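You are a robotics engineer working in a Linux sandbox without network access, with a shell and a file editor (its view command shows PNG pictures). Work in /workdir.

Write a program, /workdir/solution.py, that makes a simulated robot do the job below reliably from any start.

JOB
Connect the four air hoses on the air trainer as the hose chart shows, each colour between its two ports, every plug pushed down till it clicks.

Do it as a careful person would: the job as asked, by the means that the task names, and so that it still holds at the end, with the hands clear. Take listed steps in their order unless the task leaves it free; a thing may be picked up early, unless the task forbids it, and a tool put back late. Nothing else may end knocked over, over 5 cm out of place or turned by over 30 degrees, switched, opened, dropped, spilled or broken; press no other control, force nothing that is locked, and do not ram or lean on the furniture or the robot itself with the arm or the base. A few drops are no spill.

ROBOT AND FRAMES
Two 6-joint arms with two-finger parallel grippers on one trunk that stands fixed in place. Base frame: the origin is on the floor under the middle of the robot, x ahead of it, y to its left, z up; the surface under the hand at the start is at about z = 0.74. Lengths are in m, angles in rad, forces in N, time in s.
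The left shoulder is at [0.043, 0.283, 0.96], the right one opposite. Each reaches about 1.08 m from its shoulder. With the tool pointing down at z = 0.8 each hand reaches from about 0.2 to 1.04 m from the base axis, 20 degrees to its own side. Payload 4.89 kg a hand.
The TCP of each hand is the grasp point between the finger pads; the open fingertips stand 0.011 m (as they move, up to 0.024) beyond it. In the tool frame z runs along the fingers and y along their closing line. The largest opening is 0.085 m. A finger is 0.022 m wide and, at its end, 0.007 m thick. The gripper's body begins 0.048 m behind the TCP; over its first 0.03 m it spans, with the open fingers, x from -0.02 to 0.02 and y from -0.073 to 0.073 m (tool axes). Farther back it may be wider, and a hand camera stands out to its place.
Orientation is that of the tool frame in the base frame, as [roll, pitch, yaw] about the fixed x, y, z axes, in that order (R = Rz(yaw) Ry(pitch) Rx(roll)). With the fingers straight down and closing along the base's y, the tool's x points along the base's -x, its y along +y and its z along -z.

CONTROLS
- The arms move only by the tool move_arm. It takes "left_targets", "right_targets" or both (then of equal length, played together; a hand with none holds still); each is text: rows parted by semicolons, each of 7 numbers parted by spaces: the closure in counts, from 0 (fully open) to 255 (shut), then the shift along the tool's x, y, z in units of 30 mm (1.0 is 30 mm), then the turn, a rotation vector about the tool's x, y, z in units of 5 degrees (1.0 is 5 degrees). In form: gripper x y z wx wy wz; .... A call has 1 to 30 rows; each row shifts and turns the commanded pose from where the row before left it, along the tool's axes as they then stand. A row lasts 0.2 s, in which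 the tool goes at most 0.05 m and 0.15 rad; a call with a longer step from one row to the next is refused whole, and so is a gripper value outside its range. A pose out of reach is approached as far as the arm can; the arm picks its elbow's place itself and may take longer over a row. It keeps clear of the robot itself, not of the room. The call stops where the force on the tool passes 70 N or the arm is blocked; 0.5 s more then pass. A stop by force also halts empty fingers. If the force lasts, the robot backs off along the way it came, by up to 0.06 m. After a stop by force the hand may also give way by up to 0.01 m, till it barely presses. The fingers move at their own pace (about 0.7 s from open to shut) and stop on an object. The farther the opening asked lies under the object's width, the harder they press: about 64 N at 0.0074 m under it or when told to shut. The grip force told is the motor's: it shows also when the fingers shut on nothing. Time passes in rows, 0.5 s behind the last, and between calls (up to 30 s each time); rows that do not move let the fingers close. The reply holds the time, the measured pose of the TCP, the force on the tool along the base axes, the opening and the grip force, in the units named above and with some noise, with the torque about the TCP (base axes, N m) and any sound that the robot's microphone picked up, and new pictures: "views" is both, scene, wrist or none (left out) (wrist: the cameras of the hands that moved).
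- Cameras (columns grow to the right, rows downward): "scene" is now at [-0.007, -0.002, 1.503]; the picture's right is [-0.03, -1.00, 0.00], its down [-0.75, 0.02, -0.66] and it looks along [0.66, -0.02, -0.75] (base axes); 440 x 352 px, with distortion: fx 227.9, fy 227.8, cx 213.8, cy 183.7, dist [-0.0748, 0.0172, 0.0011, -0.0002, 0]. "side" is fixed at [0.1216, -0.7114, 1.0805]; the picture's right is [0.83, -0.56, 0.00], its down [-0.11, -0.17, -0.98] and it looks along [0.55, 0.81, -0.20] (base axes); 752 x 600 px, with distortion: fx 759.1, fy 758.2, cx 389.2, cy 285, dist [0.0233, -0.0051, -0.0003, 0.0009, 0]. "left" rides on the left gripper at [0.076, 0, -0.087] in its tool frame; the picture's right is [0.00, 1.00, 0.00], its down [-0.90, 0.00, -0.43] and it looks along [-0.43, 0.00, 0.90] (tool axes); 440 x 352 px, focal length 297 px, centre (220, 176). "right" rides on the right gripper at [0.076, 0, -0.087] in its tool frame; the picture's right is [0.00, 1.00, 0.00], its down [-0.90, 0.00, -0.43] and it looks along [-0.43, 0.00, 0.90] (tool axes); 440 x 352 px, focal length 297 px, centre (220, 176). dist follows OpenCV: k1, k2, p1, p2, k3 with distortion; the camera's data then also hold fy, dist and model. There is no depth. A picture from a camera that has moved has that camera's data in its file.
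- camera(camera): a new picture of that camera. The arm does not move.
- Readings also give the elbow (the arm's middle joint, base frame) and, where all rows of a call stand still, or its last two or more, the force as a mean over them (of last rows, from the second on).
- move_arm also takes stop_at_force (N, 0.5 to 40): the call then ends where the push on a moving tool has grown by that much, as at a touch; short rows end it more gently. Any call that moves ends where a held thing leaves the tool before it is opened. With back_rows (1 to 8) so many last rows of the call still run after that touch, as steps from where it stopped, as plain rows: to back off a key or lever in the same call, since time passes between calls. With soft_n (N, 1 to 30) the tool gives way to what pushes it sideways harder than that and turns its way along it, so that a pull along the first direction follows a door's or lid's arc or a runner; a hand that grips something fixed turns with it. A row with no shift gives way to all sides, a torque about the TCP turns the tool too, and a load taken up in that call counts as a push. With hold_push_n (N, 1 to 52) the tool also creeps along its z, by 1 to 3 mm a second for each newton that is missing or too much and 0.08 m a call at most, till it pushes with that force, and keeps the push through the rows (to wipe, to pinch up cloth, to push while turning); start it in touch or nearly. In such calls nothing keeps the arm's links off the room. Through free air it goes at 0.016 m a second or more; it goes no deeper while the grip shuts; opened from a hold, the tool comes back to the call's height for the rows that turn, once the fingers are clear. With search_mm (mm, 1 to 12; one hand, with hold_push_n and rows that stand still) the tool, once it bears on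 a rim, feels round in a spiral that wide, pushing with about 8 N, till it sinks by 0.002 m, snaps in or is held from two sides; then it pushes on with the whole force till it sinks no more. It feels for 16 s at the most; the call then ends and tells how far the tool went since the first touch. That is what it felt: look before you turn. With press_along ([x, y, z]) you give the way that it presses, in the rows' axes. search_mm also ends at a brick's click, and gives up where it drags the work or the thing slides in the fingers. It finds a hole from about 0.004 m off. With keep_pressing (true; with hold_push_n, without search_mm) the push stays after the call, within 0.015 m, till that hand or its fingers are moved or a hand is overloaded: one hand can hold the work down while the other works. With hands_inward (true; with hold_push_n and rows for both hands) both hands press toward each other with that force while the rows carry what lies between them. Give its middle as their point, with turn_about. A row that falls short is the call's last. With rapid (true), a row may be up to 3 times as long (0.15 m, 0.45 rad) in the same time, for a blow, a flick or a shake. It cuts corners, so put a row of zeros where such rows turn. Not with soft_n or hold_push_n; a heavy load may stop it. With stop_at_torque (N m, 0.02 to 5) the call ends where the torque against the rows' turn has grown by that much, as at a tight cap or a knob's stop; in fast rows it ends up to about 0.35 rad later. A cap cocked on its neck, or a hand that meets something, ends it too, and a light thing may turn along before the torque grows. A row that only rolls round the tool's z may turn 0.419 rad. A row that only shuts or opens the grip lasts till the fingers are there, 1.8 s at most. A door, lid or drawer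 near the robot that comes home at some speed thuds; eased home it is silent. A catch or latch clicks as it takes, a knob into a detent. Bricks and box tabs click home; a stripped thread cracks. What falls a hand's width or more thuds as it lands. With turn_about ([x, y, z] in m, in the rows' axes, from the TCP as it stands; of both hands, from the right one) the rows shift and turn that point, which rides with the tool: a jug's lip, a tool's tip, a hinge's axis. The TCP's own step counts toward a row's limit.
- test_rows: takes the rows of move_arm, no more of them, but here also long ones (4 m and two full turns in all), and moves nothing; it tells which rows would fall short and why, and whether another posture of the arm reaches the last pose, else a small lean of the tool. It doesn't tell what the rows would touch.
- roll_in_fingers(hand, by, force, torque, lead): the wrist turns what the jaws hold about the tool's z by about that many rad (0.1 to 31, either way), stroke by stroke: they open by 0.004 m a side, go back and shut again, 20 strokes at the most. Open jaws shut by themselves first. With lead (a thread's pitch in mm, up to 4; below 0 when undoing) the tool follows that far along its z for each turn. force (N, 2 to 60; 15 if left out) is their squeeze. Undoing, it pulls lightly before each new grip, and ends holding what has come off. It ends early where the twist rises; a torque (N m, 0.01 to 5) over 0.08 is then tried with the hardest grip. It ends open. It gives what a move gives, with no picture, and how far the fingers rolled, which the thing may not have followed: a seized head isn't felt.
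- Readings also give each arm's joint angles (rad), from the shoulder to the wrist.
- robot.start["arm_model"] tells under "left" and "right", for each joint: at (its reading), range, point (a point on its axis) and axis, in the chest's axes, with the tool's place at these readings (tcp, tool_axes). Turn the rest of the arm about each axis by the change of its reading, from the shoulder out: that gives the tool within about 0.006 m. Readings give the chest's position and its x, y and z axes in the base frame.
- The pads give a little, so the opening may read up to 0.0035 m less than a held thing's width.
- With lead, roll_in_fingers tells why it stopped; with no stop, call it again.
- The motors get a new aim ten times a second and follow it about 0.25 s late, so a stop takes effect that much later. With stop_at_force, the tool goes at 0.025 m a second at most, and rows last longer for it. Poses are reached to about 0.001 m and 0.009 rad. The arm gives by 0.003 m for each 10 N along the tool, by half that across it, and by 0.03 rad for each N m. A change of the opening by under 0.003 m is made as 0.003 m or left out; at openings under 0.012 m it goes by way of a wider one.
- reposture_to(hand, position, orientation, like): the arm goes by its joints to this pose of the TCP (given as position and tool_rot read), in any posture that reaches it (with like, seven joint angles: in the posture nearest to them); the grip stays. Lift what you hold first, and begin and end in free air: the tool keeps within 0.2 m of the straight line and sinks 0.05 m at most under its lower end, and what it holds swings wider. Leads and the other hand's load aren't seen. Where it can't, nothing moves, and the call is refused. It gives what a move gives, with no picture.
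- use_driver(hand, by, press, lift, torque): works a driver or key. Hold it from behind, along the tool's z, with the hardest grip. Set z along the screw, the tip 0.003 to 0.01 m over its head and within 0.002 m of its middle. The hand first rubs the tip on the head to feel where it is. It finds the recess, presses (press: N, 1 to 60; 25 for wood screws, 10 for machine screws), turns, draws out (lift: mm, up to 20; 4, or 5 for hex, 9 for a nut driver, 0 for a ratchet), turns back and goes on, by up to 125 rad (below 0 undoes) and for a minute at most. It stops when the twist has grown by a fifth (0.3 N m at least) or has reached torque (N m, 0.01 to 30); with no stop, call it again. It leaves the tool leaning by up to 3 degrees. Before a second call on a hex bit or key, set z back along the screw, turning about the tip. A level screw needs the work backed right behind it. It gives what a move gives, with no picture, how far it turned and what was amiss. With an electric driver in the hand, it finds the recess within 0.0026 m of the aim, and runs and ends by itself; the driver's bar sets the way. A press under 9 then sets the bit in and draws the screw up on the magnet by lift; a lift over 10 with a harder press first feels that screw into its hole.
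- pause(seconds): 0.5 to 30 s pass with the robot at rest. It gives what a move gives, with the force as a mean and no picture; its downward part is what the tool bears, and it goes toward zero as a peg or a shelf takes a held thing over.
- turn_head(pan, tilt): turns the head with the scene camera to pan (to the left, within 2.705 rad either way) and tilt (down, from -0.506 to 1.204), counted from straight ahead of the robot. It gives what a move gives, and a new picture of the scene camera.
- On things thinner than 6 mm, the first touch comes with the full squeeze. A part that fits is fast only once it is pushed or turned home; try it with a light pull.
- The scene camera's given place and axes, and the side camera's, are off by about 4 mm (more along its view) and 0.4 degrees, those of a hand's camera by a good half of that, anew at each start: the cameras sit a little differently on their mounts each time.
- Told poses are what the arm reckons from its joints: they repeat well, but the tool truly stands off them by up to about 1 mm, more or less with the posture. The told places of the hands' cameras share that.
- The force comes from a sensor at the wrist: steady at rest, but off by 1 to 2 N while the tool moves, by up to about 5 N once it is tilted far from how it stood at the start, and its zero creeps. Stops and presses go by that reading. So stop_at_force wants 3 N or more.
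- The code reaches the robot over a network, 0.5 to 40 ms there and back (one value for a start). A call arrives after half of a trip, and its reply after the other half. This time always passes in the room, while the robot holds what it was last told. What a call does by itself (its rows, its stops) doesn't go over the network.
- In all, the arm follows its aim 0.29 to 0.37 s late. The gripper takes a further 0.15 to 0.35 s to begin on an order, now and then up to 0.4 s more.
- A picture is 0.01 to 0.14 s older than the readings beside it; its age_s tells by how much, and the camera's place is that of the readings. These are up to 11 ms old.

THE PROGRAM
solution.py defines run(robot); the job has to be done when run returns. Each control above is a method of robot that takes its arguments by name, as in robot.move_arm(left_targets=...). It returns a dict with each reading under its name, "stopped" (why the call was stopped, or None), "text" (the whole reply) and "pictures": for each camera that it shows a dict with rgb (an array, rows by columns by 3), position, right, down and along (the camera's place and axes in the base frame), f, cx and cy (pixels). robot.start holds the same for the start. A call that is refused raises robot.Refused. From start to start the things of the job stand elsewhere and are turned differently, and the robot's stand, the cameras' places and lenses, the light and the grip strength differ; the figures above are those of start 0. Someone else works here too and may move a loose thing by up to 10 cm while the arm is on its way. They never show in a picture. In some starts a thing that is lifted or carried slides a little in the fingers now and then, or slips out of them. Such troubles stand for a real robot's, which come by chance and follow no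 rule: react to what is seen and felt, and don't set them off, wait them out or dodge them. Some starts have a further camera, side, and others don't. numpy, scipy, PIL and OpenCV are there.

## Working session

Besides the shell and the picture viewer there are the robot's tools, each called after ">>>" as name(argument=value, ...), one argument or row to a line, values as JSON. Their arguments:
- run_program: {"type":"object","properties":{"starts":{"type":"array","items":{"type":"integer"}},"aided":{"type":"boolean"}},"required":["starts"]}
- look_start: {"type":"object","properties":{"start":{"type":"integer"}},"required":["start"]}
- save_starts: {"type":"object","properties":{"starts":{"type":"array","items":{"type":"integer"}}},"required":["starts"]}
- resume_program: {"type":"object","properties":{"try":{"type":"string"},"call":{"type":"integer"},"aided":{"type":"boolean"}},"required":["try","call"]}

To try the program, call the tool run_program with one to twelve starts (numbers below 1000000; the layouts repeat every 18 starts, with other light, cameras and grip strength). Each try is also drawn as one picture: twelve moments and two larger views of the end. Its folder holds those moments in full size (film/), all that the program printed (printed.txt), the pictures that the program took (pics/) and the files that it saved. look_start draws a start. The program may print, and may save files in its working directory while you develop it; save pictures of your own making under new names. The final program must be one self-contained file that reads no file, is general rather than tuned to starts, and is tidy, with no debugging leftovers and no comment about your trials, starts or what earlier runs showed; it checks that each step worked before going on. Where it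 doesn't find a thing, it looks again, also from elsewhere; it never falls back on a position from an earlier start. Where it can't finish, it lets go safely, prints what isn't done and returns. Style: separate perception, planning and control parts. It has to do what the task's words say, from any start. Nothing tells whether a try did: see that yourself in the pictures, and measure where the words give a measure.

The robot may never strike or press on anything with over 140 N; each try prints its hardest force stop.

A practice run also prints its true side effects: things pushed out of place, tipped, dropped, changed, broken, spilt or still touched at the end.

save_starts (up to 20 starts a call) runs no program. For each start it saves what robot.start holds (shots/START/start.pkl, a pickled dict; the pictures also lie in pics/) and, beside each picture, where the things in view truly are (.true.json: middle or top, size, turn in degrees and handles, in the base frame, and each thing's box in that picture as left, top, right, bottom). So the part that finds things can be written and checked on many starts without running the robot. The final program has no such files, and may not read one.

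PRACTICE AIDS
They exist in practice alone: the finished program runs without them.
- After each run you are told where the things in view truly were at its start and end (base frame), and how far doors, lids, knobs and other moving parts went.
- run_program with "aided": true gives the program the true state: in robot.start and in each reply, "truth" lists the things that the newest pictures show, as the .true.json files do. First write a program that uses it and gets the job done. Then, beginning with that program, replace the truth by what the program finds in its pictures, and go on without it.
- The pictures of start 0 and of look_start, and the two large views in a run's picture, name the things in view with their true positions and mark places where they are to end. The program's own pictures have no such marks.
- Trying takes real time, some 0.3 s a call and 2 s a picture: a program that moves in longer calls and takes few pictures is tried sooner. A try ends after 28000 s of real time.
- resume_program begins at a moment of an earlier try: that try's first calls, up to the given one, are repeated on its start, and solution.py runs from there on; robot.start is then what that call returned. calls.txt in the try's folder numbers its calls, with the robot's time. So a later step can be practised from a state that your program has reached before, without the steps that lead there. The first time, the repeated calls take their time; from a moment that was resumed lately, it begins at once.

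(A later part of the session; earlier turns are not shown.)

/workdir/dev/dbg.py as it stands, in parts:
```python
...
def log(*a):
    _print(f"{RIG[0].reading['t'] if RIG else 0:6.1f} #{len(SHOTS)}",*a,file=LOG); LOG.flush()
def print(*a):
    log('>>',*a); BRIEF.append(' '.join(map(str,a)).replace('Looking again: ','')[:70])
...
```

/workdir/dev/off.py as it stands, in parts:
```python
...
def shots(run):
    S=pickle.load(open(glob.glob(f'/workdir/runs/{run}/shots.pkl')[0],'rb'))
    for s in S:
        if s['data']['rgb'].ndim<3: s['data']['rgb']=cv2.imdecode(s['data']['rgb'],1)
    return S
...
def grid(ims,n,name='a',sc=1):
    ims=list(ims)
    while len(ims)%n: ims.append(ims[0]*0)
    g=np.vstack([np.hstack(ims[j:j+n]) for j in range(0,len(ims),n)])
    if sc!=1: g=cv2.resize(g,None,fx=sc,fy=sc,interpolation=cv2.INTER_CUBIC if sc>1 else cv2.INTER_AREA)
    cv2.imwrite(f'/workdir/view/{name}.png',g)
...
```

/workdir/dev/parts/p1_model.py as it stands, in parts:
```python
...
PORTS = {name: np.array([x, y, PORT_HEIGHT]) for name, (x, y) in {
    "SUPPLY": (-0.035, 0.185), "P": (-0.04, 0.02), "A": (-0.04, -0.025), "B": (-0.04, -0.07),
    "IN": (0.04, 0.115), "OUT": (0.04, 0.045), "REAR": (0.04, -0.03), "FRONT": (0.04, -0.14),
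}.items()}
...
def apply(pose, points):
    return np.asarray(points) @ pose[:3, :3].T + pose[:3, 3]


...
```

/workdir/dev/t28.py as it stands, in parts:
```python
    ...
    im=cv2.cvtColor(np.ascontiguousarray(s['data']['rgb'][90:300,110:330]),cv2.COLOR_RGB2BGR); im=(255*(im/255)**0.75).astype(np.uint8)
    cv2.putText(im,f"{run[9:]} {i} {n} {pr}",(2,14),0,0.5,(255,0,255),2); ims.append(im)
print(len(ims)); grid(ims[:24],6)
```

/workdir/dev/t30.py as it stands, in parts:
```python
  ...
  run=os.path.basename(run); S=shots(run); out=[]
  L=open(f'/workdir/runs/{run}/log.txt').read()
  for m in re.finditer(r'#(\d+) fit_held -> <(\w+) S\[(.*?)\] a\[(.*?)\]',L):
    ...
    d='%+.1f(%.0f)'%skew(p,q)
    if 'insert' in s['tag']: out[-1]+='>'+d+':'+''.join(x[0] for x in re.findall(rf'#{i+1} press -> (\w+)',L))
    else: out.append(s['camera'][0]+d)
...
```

>>> run_program(
  starts=[8,26,44,35,24,33,18,19,29,32],
)

```text
start 8: the program ran to its end; ended at 857 s after 354 calls; force stops 0; side effects: none; picture: runs/016_start8/film.png
truly, at the start (base frame, m): blue air hose middle [0.601, 0.023, 0.743]; blue hose plug middle [0.618, 0.175, 0.747], turned 57.0 degrees; blue hose plug middle [0.593, -0.13, 0.747], turned 122.0 degrees; yellow air hose middle [0.537, 0.096, 0.743]; yellow hose plug middle [0.53, 0.25, 0.747], turned 78.0 degrees; yellow hose plug middle [0.543, -0.057, 0.747], turned 105.0 degrees; red air hose middle [0.683, 0.168, 0.743]; red hose plug middle [0.691, 0.321, 0.747], turned 94.0 degrees; red hose plug middle [0.676, 0.014, 0.747], turned 109.0 degrees; green air hose middle [0.665, 0.103, 0.743]; green hose plug middle [0.673, 0.256, 0.747], turned 78.0 degrees; green hose plug middle [0.675, -0.05, 0.747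], turned 120.0 degrees; teach pointer middle [0.652, 0.584, 0.797], turned -90.0 degrees; mast camera middle [0.722, 0.585, 0.779], turned 0.0 degrees; tool holder middle [0.688, 0.585, 0.754], turned -90.0 degrees
truly, at the end (base frame, m): blue air hose middle [0.796, 0.277, 0.844]; blue hose plug middle [0.848, 0.215, 0.789], turned 16.0 degrees; blue hose plug middle [0.773, 0.284, 0.789], turned -97.0 degrees; yellow air hose middle [0.841, 0.153, 0.814]; yellow hose plug middle [0.848, 0.145, 0.789], turned 21.0 degrees; yellow hose plug middle [0.768, 0.12, 0.789], turned -108.0 degrees; red air hose middle [0.843, 0.082, 0.817]; red hose plug middle [0.768, 0.075, 0.789], turned 49.0 degrees; red hose plug middle [0.848, 0.069, 0.789], turned 136.0 degrees; green air hose middle [0.793, 0.022, 0.843]; green hose plug middle [0.848, -0.041, 0.789], turned 6.0 degrees; green hose plug middle [0.768, 0.03, 0.789], turned -97.0 degrees; teach pointer middle [0.652, 0.584, 0.797], turned -90.0 degrees; mast camera middle [0.722, 0.585, 0.779], turned 0.0 degrees
SUPPLY|IN|P|OUT|r^|s|A|the fingers have little room at the red plug.|s|^|s|^|s|the red plug did not click into port REAR.|rrREAR|B|FRONT|All four hoses are connected. real 1245

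start 26: the program ran to its end; ended at 698 s after 286 calls; force stops 0; side effects: none; picture: runs/016_start26/film.png
truly, at the start (base frame, m): blue air hose middle [0.601, 0.023, 0.743]; blue hose plug middle [0.618, 0.175, 0.747], turned 57.0 degrees; blue hose plug middle [0.593, -0.13, 0.747], turned 122.0 degrees; yellow air hose middle [0.537, 0.096, 0.743]; yellow hose plug middle [0.53, 0.25, 0.747], turned 78.0 degrees; yellow hose plug middle [0.543, -0.057, 0.747], turned 105.0 degrees; red air hose middle [0.683, 0.168, 0.743]; red hose plug middle [0.691, 0.321, 0.747], turned 94.0 degrees; red hose plug middle [0.676, 0.014, 0.747], turned 109.0 degrees; green air hose middle [0.665, 0.103, 0.743]; green hose plug middle [0.673, 0.256, 0.747], turned 78.0 degrees; green hose plug middle [0.675, -0.05, 0.747], turned 120.0 degrees; teach pointer middle [0.652, 0.584, 0.797], turned -90.0 degrees; mast camera middle [0.722, 0.585, 0.779], turned 0.0 degrees; tool holder middle [0.688, 0.585, 0.754], turned -90.0 degrees
truly, at the end (base frame, m): blue air hose middle [0.801, 0.279, 0.845]; blue hose plug middle [0.848, 0.215, 0.789], turned 0.0 degrees; blue hose plug middle [0.773, 0.285, 0.789], turned -97.0 degrees; yellow air hose middle [0.841, 0.153, 0.813]; yellow hose plug middle [0.848, 0.145, 0.789], turned 20.0 degrees; yellow hose plug middle [0.768, 0.12, 0.789], turned -107.0 degrees; red air hose middle [0.845, 0.067, 0.815]; red hose plug middle [0.768, 0.075, 0.789], turned 75.0 degrees; red hose plug middle [0.848, 0.07, 0.789], turned 156.0 degrees; green air hose middle [0.794, 0.023, 0.84]; green hose plug middle [0.848, -0.04, 0.789], turned -10.0 degrees; green hose plug middle [0.768, 0.03, 0.789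], turned -97.0 degrees; teach pointer middle [0.652, 0.584, 0.797], turned -90.0 degrees; mast camera middle [0.722, 0.585, 0.779], turned 0.0 degrees
SUPPLY|IN|P|OUT|A|rrrrREAR|B|FRONT|All four hoses are connected. real 1025

start 44: the program ran to its end; ended at 725 s after 286 calls; force stops 0; side effects: none; picture: runs/016_start44/film.png
truly, at the start (base frame, m): blue air hose middle [0.601, 0.023, 0.743]; blue hose plug middle [0.618, 0.175, 0.747], turned 57.0 degrees; blue hose plug middle [0.593, -0.13, 0.747], turned 122.0 degrees; yellow air hose middle [0.537, 0.096, 0.743]; yellow hose plug middle [0.53, 0.25, 0.747], turned 78.0 degrees; yellow hose plug middle [0.543, -0.057, 0.747], turned 105.0 degrees; red air hose middle [0.683, 0.168, 0.743]; red hose plug middle [0.691, 0.321, 0.747], turned 94.0 degrees; red hose plug middle [0.676, 0.014, 0.747], turned 109.0 degrees; green air hose middle [0.665, 0.103, 0.743]; green hose plug middle [0.673, 0.256, 0.747], turned 78.0 degrees; green hose plug middle [0.675, -0.05, 0.747], turned 120.0 degrees; teach pointer middle [0.652, 0.584, 0.797], turned -90.0 degrees; mast camera middle [0.722, 0.585, 0.779], turned 0.0 degrees; tool holder middle [0.688, 0.585, 0.754], turned -90.0 degrees
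truly, at the end (base frame, m): blue air hose middle [0.814, 0.281, 0.85]; blue hose plug middle [0.848, 0.215, 0.789], turned 0.0 degrees; blue hose plug middle [0.773, 0.285, 0.789], turned -70.0 degrees; yellow air hose middle [0.841, 0.153, 0.814]; yellow hose plug middle [0.848, 0.145, 0.789], turned 20.0 degrees; yellow hose plug middle [0.768, 0.12, 0.789], turned -86.0 degrees; red air hose middle [0.844, 0.061, 0.817]; red hose plug middle [0.768, 0.075, 0.789], turned 75.0 degrees; red hose plug middle [0.848, 0.07, 0.789], turned 131.0 degrees; green air hose middle [0.798, 0.025, 0.843]; green hose plug middle [0.848, -0.04, 0.789], turned -2.0 degrees; green hose plug middle [0.768, 0.03, 0.789], turned -98.0 degrees; teach pointer middle [0.652, 0.584, 0.797], turned -90.0 degrees; mast camera middle [0.722, 0.585, 0.779], turned 0.0 degrees
SUPPLY|IN|P|OUT|A|the plug slipped out of the fingers.|the fingers have little room at the red plug.|REAR|B|FRONT|All four hoses are connected. real 1006

start 35: the program ran to its end; ended at 667 s after 267 calls; force stops 0; side effects: none; picture: runs/016_start35/film.png
truly, at the start (base frame, m): blue air hose middle [0.543, -0.1, 0.743]; blue hose plug middle [0.557, 0.053, 0.747], turned -30.0 degrees; blue hose plug middle [0.529, -0.253, 0.747], turned -163.0 degrees; yellow air hose middle [0.464, -0.085, 0.743]; yellow hose plug middle [0.455, 0.068, 0.747], turned 79.0 degrees; yellow hose plug middle [0.474, -0.238, 0.747], turned 106.0 degrees; red air hose middle [0.578, 0.003, 0.743]; red hose plug middle [0.561, 0.155, 0.747], turned 102.0 degrees; red hose plug middle [0.594, -0.15, 0.747], turned 83.0 degrees; green air hose middle [0.519, 0.094, 0.743]; green hose plug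 middle [0.51, 0.247, 0.747], turned -31.0 degrees; green hose plug middle [0.527, -0.06, 0.747], turned -135.0 degrees; teach pointer middle [0.552, 0.484, 0.797], turned -90.0 degrees; mast camera middle [0.622, 0.485, 0.779], turned 0.0 degrees; tool holder middle [0.588, 0.485, 0.754], turned -90.0 degrees; hose chart middle [0.887, 0.0, 0.873], turned -90.0 degrees
truly, at the end (base frame, m): blue air hose middle [0.709, 0.182, 0.847]; blue hose plug middle [0.748, 0.115, 0.789], turned -1.0 degrees; blue hose plug middle [0.673, 0.185, 0.789], turned -97.0 degrees; yellow air hose middle [0.741, 0.053, 0.817]; yellow hose plug middle [0.748, 0.045, 0.789], turned 30.0 degrees; yellow hose plug middle [0.668, 0.02, 0.789], turned -98.0 degrees; red air hose middle [0.723, 0.013, 0.826]; red hose plug middle [0.748, -0.03, 0.789], turned 11.0 degrees; red hose plug middle [0.668, -0.025, 0.789], turned -97.0 degrees; green air hose middle [0.703, -0.074, 0.848]; green hose plug middle [0.748, -0.14, 0.789], turned 1.0 degrees; green hose plug middle [0.668, -0.07, 0.789], turned -96.0 degrees; teach pointer middle [0.552, 0.484, 0.797], turned -90.0 degrees; mast camera middle [0.622, 0.485, 0.779], turned 0.0 degrees; tool holder middle [0.588, 0.485, 0.754], turned -90.0 degrees; index pin middle [0.493, 0.66, 0.748], turned -90.0 degrees
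SUPPLY|IN|rrP|OUT|A|REAR|B|FRONT|All four hoses are connected. real 925

start 24: the program ran to its end; ended at 1055 s after 513 calls; force stops 0; side effects: none; picture: runs/016_start24/film.png
truly, at the start (base frame, m): blue air hose middle [0.542, -0.023, 0.743]; blue hose plug middle [0.542, 0.131, 0.747], turned -25.0 degrees; blue hose plug middle [0.542, -0.176, 0.747], turned -158.0 degrees; yellow air hose middle [0.457, 0.107, 0.743]; yellow hose plug middle [0.462, 0.261, 0.747], turned 73.0 degrees; yellow hose plug middle [0.452, -0.046, 0.747], turned 101.0 degrees; red air hose middle [0.589, 0.063, 0.743]; red hose plug middle [0.592, 0.217, 0.747], turned 98.0 degrees; red hose plug middle [0.586, -0.09, 0.747], turned 72.0 degrees; green air hose middle [0.506, 0.156, 0.743]; green hose plug middle [0.52, 0.309, 0.747], turned -39.0 degrees; green hose plug middle [0.492, 0.003, 0.747], turned -143.0 degrees; teach pointer middle [0.552, 0.534, 0.797], turned -90.0 degrees; mast camera middle [0.622, 0.535, 0.779], turned 0.0 degrees; tool holder middle [0.588, 0.535, 0.754], turned -90.0 degrees
truly, at the end (base frame, m): blue air hose middle [0.687, 0.223, 0.841]; blue hose plug middle [0.748, 0.165, 0.789], turned 31.0 degrees; blue hose plug middle [0.673, 0.235, 0.789], turned -79.0 degrees; yellow air hose middle [0.746, 0.084, 0.822]; yellow hose plug middle [0.748, 0.095, 0.789], turned -20.0 degrees; yellow hose plug middle [0.668, 0.07, 0.789], turned -98.0 degrees; red air hose middle [0.697, 0.061, 0.834]; red hose plug middle [0.748, 0.02, 0.789], turned -19.0 degrees; red hose plug middle [0.668, 0.025, 0.789], turned -69.0 degrees; green air hose middle [0.7, -0.029, 0.855]; green hose plug middle [0.748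, -0.09, 0.789], turned 1.0 degrees; green hose plug middle [0.668, -0.02, 0.789], turned -70.0 degrees; teach pointer middle [0.552, 0.534, 0.797], turned -90.0 degrees; mast camera middle [0.622, 0.535, 0.779], turned 0.0 degrees; tool holder middle [0.588, 0.535, 0.754], turned -90.0 degrees; index pin middle [0.493, 0.71, 0.748], turned -90.0 degrees
rs|^|SUPPLY|rrrrrrrrrrIN|P|rrrrrrrrrrrrthe yellow plug did not click into port OUT.|OUT|rrrrrrrA|REAR|rrrrrrB|FRONT|All four hoses are connected. real 1448

start 33: the program ran to its end; ended at 792 s after 314 calls; force stops 0; side effects: none; picture: runs/016_start33/film.png
truly, at the start (base frame, m): blue air hose middle [0.618, -0.019, 0.743]; blue hose plug middle [0.626, 0.134, 0.747], turned -28.0 degrees; blue hose plug middle [0.609, -0.173, 0.747], turned -161.0 degrees; yellow air hose middle [0.553, 0.06, 0.743]; yellow hose plug middle [0.551, 0.214, 0.747], turned 76.0 degrees; yellow hose plug middle [0.555, -0.093, 0.747], turned 103.0 degrees; red air hose middle [0.668, 0.071, 0.743]; red hose plug middle [0.654, 0.224, 0.747], turned 105.0 degrees; red hose plug middle [0.682, -0.082, 0.747], turned 79.0 degrees; green air hose middle [0.617, 0.169, 0.743]; green hose plug middle [0.627, 0.322, 0.747], turned -37.0 degrees; green hose plug middle [0.607, 0.016, 0.747], turned -142.0 degrees; teach pointer middle [0.652, 0.534, 0.797], turned -90.0 degrees; mast camera middle [0.722, 0.535, 0.779], turned 0.0 degrees; tool holder middle [0.688, 0.535, 0.754], turned -90.0 degrees
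truly, at the end (base frame, m): blue air hose middle [0.823, 0.228, 0.848]; blue hose plug middle [0.848, 0.164, 0.789], turned 2.0 degrees; blue hose plug middle [0.773, 0.235, 0.789], turned -97.0 degrees; yellow air hose middle [0.84, 0.104, 0.814]; yellow hose plug middle [0.848, 0.095, 0.789], turned 11.0 degrees; yellow hose plug middle [0.768, 0.07, 0.789], turned -98.0 degrees; red air hose middle [0.817, 0.063, 0.825]; red hose plug middle [0.848, 0.019, 0.789], turned 2.0 degrees; red hose plug middle [0.768, 0.025, 0.789], turned -97.0 degrees; green air hose middle [0.847, -0.048, 0.82]; green hose plug middle [0.848, -0.09, 0.789], turned 1.0 degrees; green hose plug middle [0.768, -0.02, 0.789], turned -106.0 degrees; teach pointer middle [0.652, 0.534, 0.797], turned -90.0 degrees; mast camera middle [0.722, 0.535, 0.779], turned 0.0 degrees
SUPPLY|the fingers have little room at the blue plug.|IN|P|the fingers have little room at the yellow plug.|OUT|A|the fingers have little room at the red plug.|the fingers did not close cleanly on the red plug.|REAR|rB|FRONT|All four hoses are connected. real 1065

start 18: the program ran to its end; ended at 732 s after 296 calls; force stops 0; side effects: none; picture: runs/016_start18/film.png
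truly, at the start (base frame, m): blue air hose middle [0.619, 0.115, 0.743]; blue hose plug middle [0.628, 0.268, 0.747], turned -28.0 degrees; blue hose plug middle [0.61, -0.038, 0.747], turned -161.0 degrees; yellow air hose middle [0.525, 0.074, 0.743]; yellow hose plug middle [0.522, 0.228, 0.747], turned 76.0 degrees; yellow hose plug middle [0.527, -0.08, 0.747], turned 103.0 degrees; red air hose middle [0.633, 0.027, 0.743]; red hose plug middle [0.636, 0.181, 0.747], turned 95.0 degrees; red hose plug middle [0.631, -0.126, 0.747], turned 76.0 degrees; green air hose middle [0.599, -0.048, 0.743]; green hose plug middle [0.558, 0.1, 0.747], turned -18.0 degrees; green hose plug middle [0.639, -0.196, 0.747], turned -123.0 degrees; teach pointer middle [0.602, 0.484, 0.797], turned -90.0 degrees; mast camera middle [0.672, 0.485, 0.779], turned 0.0 degrees; tool holder middle [0.638, 0.485, 0.754], turned -90.0 degrees; hose chart middle [0.937, 0.0, 0.873], turned -90.0 degrees
truly, at the end (base frame, m): blue air hose middle [0.792, 0.141, 0.81]; blue hose plug middle [0.723, 0.185, 0.789], turned 76.0 degrees; blue hose plug middle [0.798, 0.115, 0.789], turned 120.0 degrees; yellow air hose middle [0.792, 0.051, 0.817]; yellow hose plug middle [0.798, 0.044, 0.789], turned 27.0 degrees; yellow hose plug middle [0.718, 0.02, 0.789], turned -98.0 degrees; red air hose middle [0.795, -0.02, 0.812]; red hose plug middle [0.718, -0.025, 0.789], turned 76.0 degrees; red hose plug middle [0.798, -0.03, 0.789], turned 160.0 degrees; green air hose middle [0.739, -0.08, 0.837]; green hose plug middle [0.798, -0.14, 0.789], turned 1.0 degrees; green hose plug middle [0.718, -0.07, 0.789], turned -97.0 degrees; teach pointer middle [0.602, 0.484, 0.797], turned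 -90.0 degrees; mast camera middle [0.672, 0.485, 0.779], turned 0.0 degrees; tool holder middle [0.638, 0.485, 0.754], turned -90.0 degrees; index pin middle [0.543, 0.66, 0.748], turned -90.0 degrees
SUPPLY|IN|P|the fingers have little room at the yellow plug.|the fingers met something beside the yellow plug.|OUT|A|the fingers have little room at the red plug.|REAR|B|rFRONT|All four hoses are connected. real 999

start 19: the program ran to its end; ended at 697 s after 285 calls; force stops 0; side effects: none; picture: runs/016_start19/film.png
truly, at the start (base frame, m): blue air hose middle [0.607, 0.054, 0.743]; blue hose plug middle [0.581, 0.205, 0.747], turned -15.0 degrees; blue hose plug middle [0.634, -0.097, 0.747], turned -147.0 degrees; yellow air hose middle [0.487, 0.026, 0.743]; yellow hose plug middle [0.434, 0.17, 0.747], turned 95.0 degrees; yellow hose plug middle [0.539, -0.118, 0.747], turned 123.0 degrees; red air hose middle [0.643, 0.123, 0.743]; red hose plug middle [0.647, 0.277, 0.747], turned 94.0 degrees; red hose plug middle [0.639, -0.03, 0.747], turned 75.0 degrees; green air hose middle [0.554, 0.153, 0.743]; green hose plug middle [0.572, 0.305, 0.747], turned -41.0 degrees; green hose plug middle [0.535, 0.001, 0.747], turned -145.0 degrees; teach pointer middle [0.602, 0.584, 0.797], turned -90.0 degrees; mast camera middle [0.672, 0.585, 0.779], turned 0.0 degrees; tool holder middle [0.638, 0.585, 0.754], turned -90.0 degrees; hose chart middle [0.937, 0.1, 0.873], turned -90.0 degrees
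truly, at the end (base frame, m): blue air hose middle [0.748, 0.279, 0.842]; blue hose plug middle [0.798, 0.215, 0.789], turned 0.0 degrees; blue hose plug middle [0.723, 0.285, 0.789], turned -104.0 degrees; yellow air hose middle [0.779, 0.167, 0.817]; yellow hose plug middle [0.798, 0.145, 0.789], turned 60.0 degrees; yellow hose plug middle [0.718, 0.12, 0.789], turned -96.0 degrees; red air hose middle [0.781, 0.107, 0.821]; red hose plug middle [0.798, 0.07, 0.789], turned 15.0 degrees; red hose plug middle [0.718, 0.075, 0.789], turned -97.0 degrees; green air hose middle [0.775, 0.024, 0.849]; green hose plug middle [0.798, -0.04, 0.789], turned 1.0 degrees; green hose plug middle [0.718, 0.03, 0.789], turned -97.0 degrees; teach pointer middle [0.602, 0.584, 0.797], turned -90.0 degrees; mast camera middle [0.672, 0.585, 0.779], turned 0.0 degrees; tool holder middle [0.638, 0.585, 0.754], turned -90.0 degrees
SUPPLY|IN|P|OUT|A|rrrrREAR|B|FRONT|All four hoses are connected. real 949

start 29: the program ran to its end; ended at 961 s after 437 calls; force stops 0; side effects: none; picture: runs/016_start29/film.png
truly, at the start (base frame, m): blue air hose middle [0.714, -0.016, 0.743]; blue hose plug middle [0.692, 0.135, 0.747], turned -16.0 degrees; blue hose plug middle [0.737, -0.168, 0.747], turned -149.0 degrees; yellow air hose middle [0.576, 0.115, 0.743]; yellow hose plug middle [0.599, 0.267, 0.747], turned 67.0 degrees; yellow hose plug middle [0.553, -0.037, 0.747], turned 94.0 degrees; red air hose middle [0.735, 0.082, 0.743]; red hose plug middle [0.716, 0.235, 0.747], turned 107.0 degrees; red hose plug middle [0.754, -0.07, 0.747], turned 81.0 degrees; green air hose middle [0.662, 0.038, 0.743]; green hose plug middle [0.669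, 0.192, 0.747], turned -36.0 degrees; green hose plug middle [0.656, -0.115, 0.747], turned -140.0 degrees; teach pointer middle [0.702, 0.535, 0.797], turned -90.0 degrees; mast camera middle [0.772, 0.535, 0.779], turned 0.0 degrees; tool holder middle [0.738, 0.535, 0.754], turned -90.0 degrees; index pin middle [0.643, 0.71, 0.748], turned -90.0 degrees
truly, at the end (base frame, m): blue air hose middle [0.845, 0.227, 0.841]; blue hose plug middle [0.898, 0.165, 0.789], turned 0.0 degrees; blue hose plug middle [0.823, 0.235, 0.789], turned -96.0 degrees; yellow air hose middle [0.891, 0.095, 0.811]; yellow hose plug middle [0.898, 0.094, 0.791], turned -31.0 degrees; yellow hose plug middle [0.818, 0.07, 0.789], turned -71.0 degrees; red air hose middle [0.857, 0.043, 0.819]; red hose plug middle [0.818, 0.025, 0.789], turned 65.0 degrees; red hose plug middle [0.898, 0.02, 0.789], turned 73.0 degrees; green air hose middle [0.849, -0.033, 0.857]; green hose plug middle [0.898, -0.09, 0.789], turned 1.0 degrees; green hose plug middle [0.818, -0.02, 0.789], turned -67.0 degrees; teach pointer middle [0.702, 0.535, 0.797], turned -90.0 degrees
SUPPLY|rIN|^|s|P|the fingers have little room at the yellow plug.|rrrrrrrrrrrrthe yellow plug did not click into port OUT.|OUT|A|rrrrrrrREAR|rrB|FRONT|All four hoses are connected. real 1302

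start 32: the program ran to its end; ended at 670 s after 264 calls; force stops 0; side effects: none; picture: runs/016_start32/film.png
truly, at the start (base frame, m): blue air hose middle [0.596, 0.033, 0.743]; blue hose plug middle [0.598, 0.186, 0.747], turned -25.0 degrees; blue hose plug middle [0.594, -0.121, 0.747], turned -158.0 degrees; yellow air hose middle [0.477, 0.154, 0.743]; yellow hose plug middle [0.448, 0.305, 0.747], turned 86.0 degrees; yellow hose plug middle [0.507, 0.003, 0.747], turned 114.0 degrees; red air hose middle [0.616, 0.11, 0.743]; red hose plug middle [0.618, 0.264, 0.747], turned 95.0 degrees; red hose plug middle [0.615, -0.044, 0.747], turned 76.0 degrees; green air hose middle [0.544, 0.197, 0.743]; green hose plug middle [0.51, 0.347, 0.747], turned -21.0 degrees; green hose plug middle [0.578, 0.048, 0.747], turned -125.0 degrees; teach pointer middle [0.602, 0.584, 0.797], turned -90.0 degrees; mast camera middle [0.672, 0.585, 0.779], turned 0.0 degrees; tool holder middle [0.638, 0.585, 0.754], turned -90.0 degrees; index pin middle [0.543, 0.76, 0.748], turned -90.0 degrees
truly, at the end (base frame, m): blue air hose middle [0.759, 0.28, 0.848]; blue hose plug middle [0.798, 0.214, 0.789], turned 0.0 degrees; blue hose plug middle [0.723, 0.285, 0.789], turned -97.0 degrees; yellow air hose middle [0.793, 0.151, 0.821]; yellow hose plug middle [0.798, 0.144, 0.789], turned 30.0 degrees; yellow hose plug middle [0.718, 0.12, 0.789], turned -98.0 degrees; red air hose middle [0.761, 0.114, 0.83]; red hose plug middle [0.798, 0.069, 0.789], turned 10.0 degrees; red hose plug middle [0.718, 0.075, 0.789], turned -97.0 degrees; green air hose middle [0.742, 0.021, 0.844]; green hose plug middle [0.798, -0.041, 0.789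], turned 0.0 degrees; green hose plug middle [0.718, 0.03, 0.789], turned -97.0 degrees; teach pointer middle [0.602, 0.584, 0.797], turned -90.0 degrees; mast camera middle [0.672, 0.585, 0.779], turned 0.0 degrees; tool holder middle [0.638, 0.585, 0.754], turned -90.0 degrees
SUPPLY|IN|P|the fingers have little room at the yellow plug.|OUT|A|REAR|B|FRONT|All four hoses are connected. real 911
```

```bash
cd /workdir/dev; cat > t40.py <<'EOF'
# hover + after-dip pairs
from off import *
import re,os
ims=[]
for run in sorted(glob.glob('/workdir/runs/'+sys.argv[1])):
  run=os.path.basename(run); S=shots(run); L=open(f'/workdir/runs/{run}/log.txt').read()
  for i,s in enumerate(S):
    if not s['tag'].endswith('insert/carry'): continue
    tcp=np.linalg.inv(s['frame'])@s['tools'][s['camera']]; c=apply(tcp,[0.005,0,0.034]); n=min(PORTS,key=lambda n:np.linalg.norm((PORTS[n]-c)[:2]))
    pr=''.join(x[0] for x in re.findall(rf'#{i+1} press -> (\w+)',L))
    if not re.search(sys.argv[2],run[9:]+':'+n+':'+pr): continue
    for q in (S[i-1],s):
        im=cv2.cvtColor(np.ascontiguousarray(q['data']['rgb'][120:320,130:310]),cv2.COLOR_RGB2BGR); im=(255*(im/255)**0.7).astype(np.uint8)
        if q is not s: cv2.putText(im,f"{run[9:]} {i} {n} {pr}",(2,14),0,0.5,(255,0,255),2)
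        ims.append(im)
print(len(ims)); grid(ims[:48],8)
EOF
python3 t40.py '016_*' 'OUT|REAR'
```

```text
44
```

View /workdir/view/a.png

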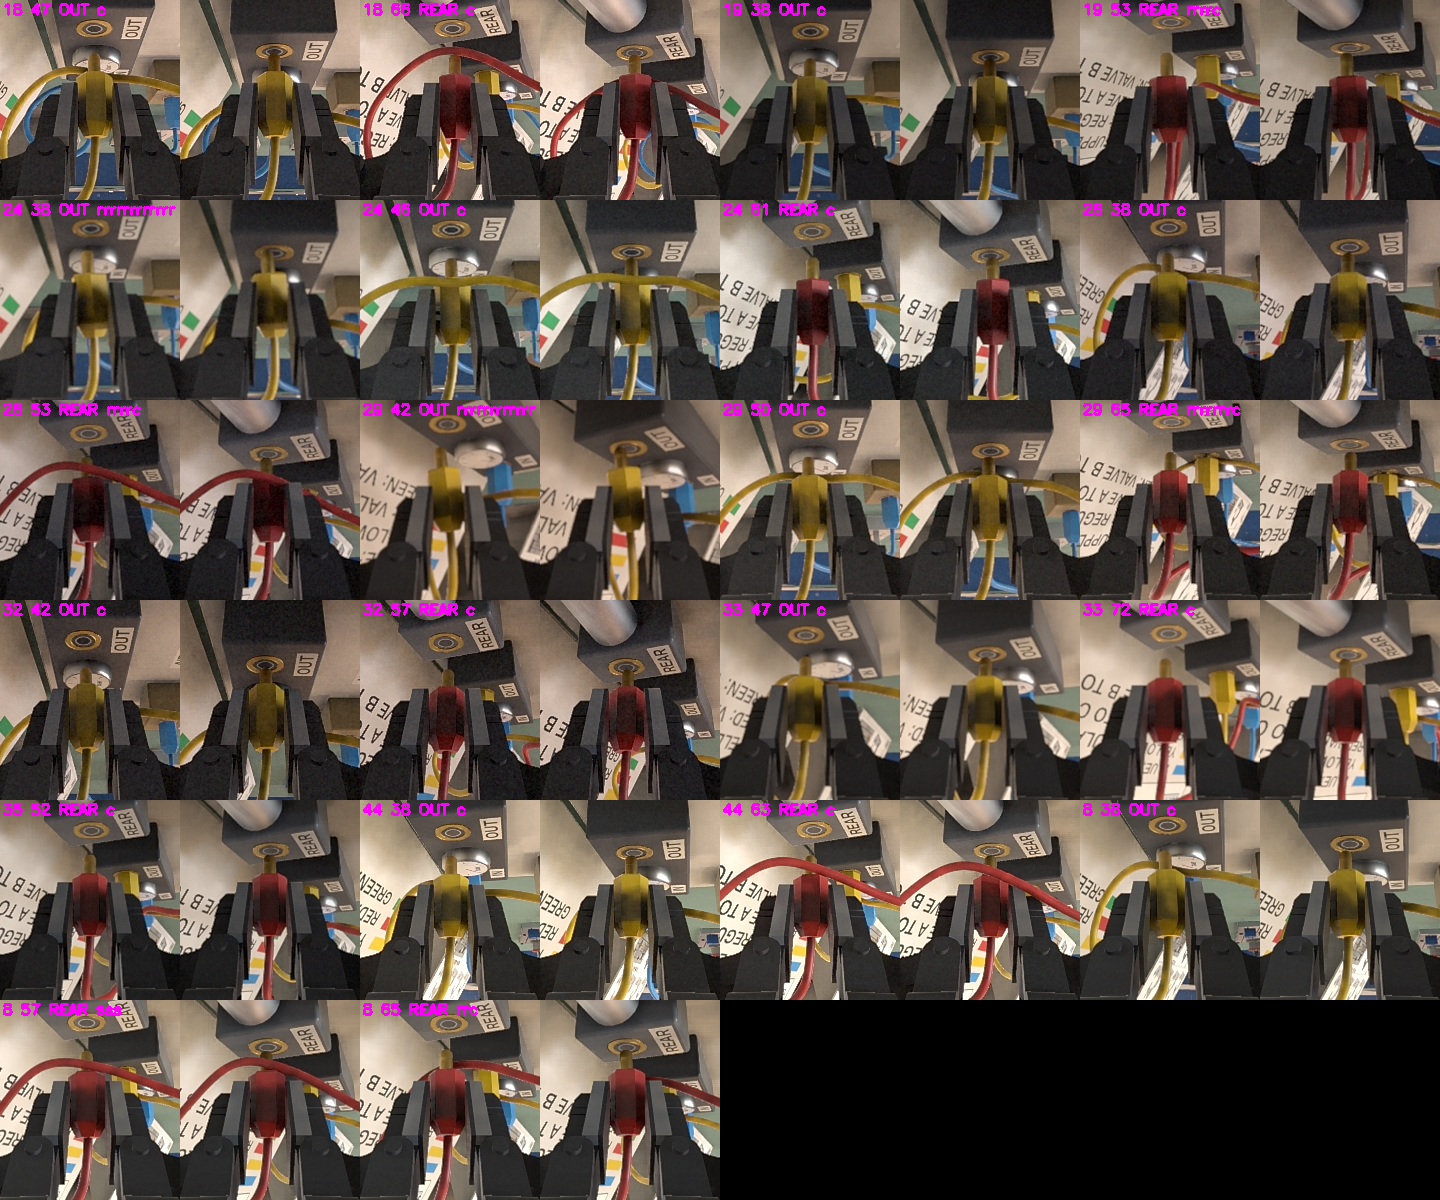

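```bash
cd /workdir/dev; for r in 24 29 19 26; do echo == $r; grep "OFFSET\|calibrate" ../runs/016_start$r/log.txt | cut -c1-150 | sed 's/^ *[0-9.]* //' | tr '\n' ';'; echo; done; echo; python3 - <<'EOF'
import glob,re,numpy as np
rows=[]
for f in sorted(glob.glob('/workdir/runs/01[356]_*/log.txt')):
    for h in ('left','right'):
        v=np.array([list(map(float,m)) for m in re.findall(rf'OFFSET {h} \w+ \S+ (\S+) (\S+) (\S+)',open(f).read())]).reshape(-1,3)
        if len(v)>=2: rows.append((f.split('/')[3][:3]+'_'+f.split('/')[3][9:],h[0],len(v),np.median(v,0).round(1)))
print('; '.join(f'{a} {b}{n} {v[0]},{v[1]}' for a,b,n,v in rows))
EOF
```

```text
== 24
#5 calibrate -> ([708.6  50.2 737.8], [-1.6 -0.4  2.2], 25);#9 calibrate -> ([708.4  49.  740. ], [-1.  -1.2  1.7], 25);#17 OFFSET right SUPPLY 70 -0.8 -0.7 0.4;#24 OFFSET left IN 60 6.8 -0.0 -0.4;#31 OFFSET right P 80 -0.2 -0.2 1.4;#47 OFFSET right OUT 90 0.6 0.1 0.4;#54 OFFSET right A 80 -3.4 -0.9 1.4;#62 OFFSET right REAR 70 1.1 -0.5 0.8;#69 OFFSET left B 80 5.8 0.8 1.2;#77 OFFSET left FRONT 60 0.9 1.1 0.1;
== 29
#5 calibrate -> ([857.5  49.5 738.8], [ 0.9 -0.4  1.1], 25);#9 calibrate -> ([859.2  49.2 739.5], [ 0.5  0.5 -2.5], 25);#17 OFFSET right SUPPLY 80 1.2 0.7 1.2;#24 OFFSET left IN 60 3.0 0.1 -0.2;#31 OFFSET right P 80 0.9 0.6 3.6;#51 OFFSET right OUT 90 1.1 0.5 0.4;#58 OFFSET left A 70 1.8 -0.8 0.1;#66 OFFSET right REAR 70 -0.8 1.0 0.9;#73 OFFSET right B 80 -1.6 -0.1 1.1;#81 OFFSET right FRONT 60 0.6 0.9 0.4;
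== 19
#5 calibrate -> ([758.5  99.5 740. ], [ 1.  -0.3  3. ], 25);#9 calibrate -> ([758.8 100.3 739.3], [ 3.7 -1.8 -0.7], 25);#17 OFFSET right SUPPLY 70 1.2 0.4 0.9;#24 OFFSET left IN 60 1.3 1.2 0.7;#31 OFFSET right P 80 1.2 0.5 1.0;#39 OFFSET left OUT 90 0.4 1.3 1.7;#46 OFFSET right A 80 0.2 0.4 1.2;#54 OFFSET left REAR 70 1.2 1.7 1.1;#61 OFFSET left B 80 1.0 0.1 1.1;#69 OFFSET left FRONT 60 0.3 0.1 1.1;
== 26
#5 calibrate -> ([808.6 100.6 738.4], [-0.3  0.3  2.3], 25);#9 calibrate -> ([808.1  98.8 739.9], [-1.5 -3.5  1.4], 25);#17 OFFSET right SUPPLY 80 1.2 -0.2 0.3;#24 OFFSET left IN 60 1.5 0.3 0.4;#31 OFFSET right P 70 0.3 0.1 0.7;#39 OFFSET left OUT 80 1.4 0.6 -0.4;#46 OFFSET left A 80 0.8 0.3 0.3;#54 OFFSET left REAR 70 1.3 1.1 0.7;#61 OFFSET right B 80 1.0 0.1 0.6;#69 OFFSET left FRONT 50 0.7 0.4 -0.0;

013_101 l4 0.8,0.8; 013_101 r4 0.9,-0.4; 013_105 l5 0.5,-0.4; 013_105 r3 1.3,0.2; 013_107 l3 0.5,0.5; 013_107 r5 0.6,0.0; 013_109 l5 0.1,0.0; 013_109 r3 0.9,-0.8; 013_111 l3 -0.3,1.2; 013_111 r5 0.4,-0.4; 013_113 r7 0.9,0.4; 013_114 l4 1.0,0.1; 013_114 r4 0.6,0.2; 013_122 l7 0.6,1.0; 013_122 r2 1.6,-0.6; 013_13 r9 0.7,0.2; 013_17 l3 2.7,0.2; 013_17 r5 0.9,0.1; 013_8 l5 0.5,0.0; 013_8 r3 2.7,-0.6; 015_103 r7 0.5,-0.3; 015_114 l4 1.1,-0.2; 015_114 r5 0.9,0.1; 015_13 r7 1.2,0.1; 015_200 r7 1.1,0.2; 015_201 r7 1.4,0.5; 015_202 r7 0.5,0.2; 015_204 l4 1.2,0.8; 015_204 r4 0.2,-0.0; 015_207 r7 0.9,0.5; 015_208 r7 1.1,-0.3; 015_210 l2 2.8,-0.8; 015_210 r6 0.6,-0.0; 015_213 l5 0.3,-0.3; 015_213 r3 1.7,0.1; 015_8 l5 0.6,0.2; 015_8 r3 1.6,-0.5; 016_18 l3 0.4,-0.4; 016_18 r5 1.5,-0.3; 016_19 l5 1.0,1.2; 016_19 r3 1.2,0.4; 016_24 l3 5.8,0.8; 016_24 r5 -0.2,-0.5; 016_26 l5 1.3,0.4; 016_26 r3 1.0,0.1; 016_29 l2 2.4,-0.4; 016_29 r6 0.8,0.6; 016_32 l6 1.4,-0.8; 016_32 r2 1.0,-0.2; 016_33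 l4 1.4,0.7; 016_33 r4 0.8,0.2; 016_35 l3 0.7,1.0; 016_35 r5 0.5,0.0; 016_44 l5 1.0,0.8; 016_44 r3 0.8,0.3; 016_8 l5 0.8,0.4; 016_8 r3 1.3,-0.7
```

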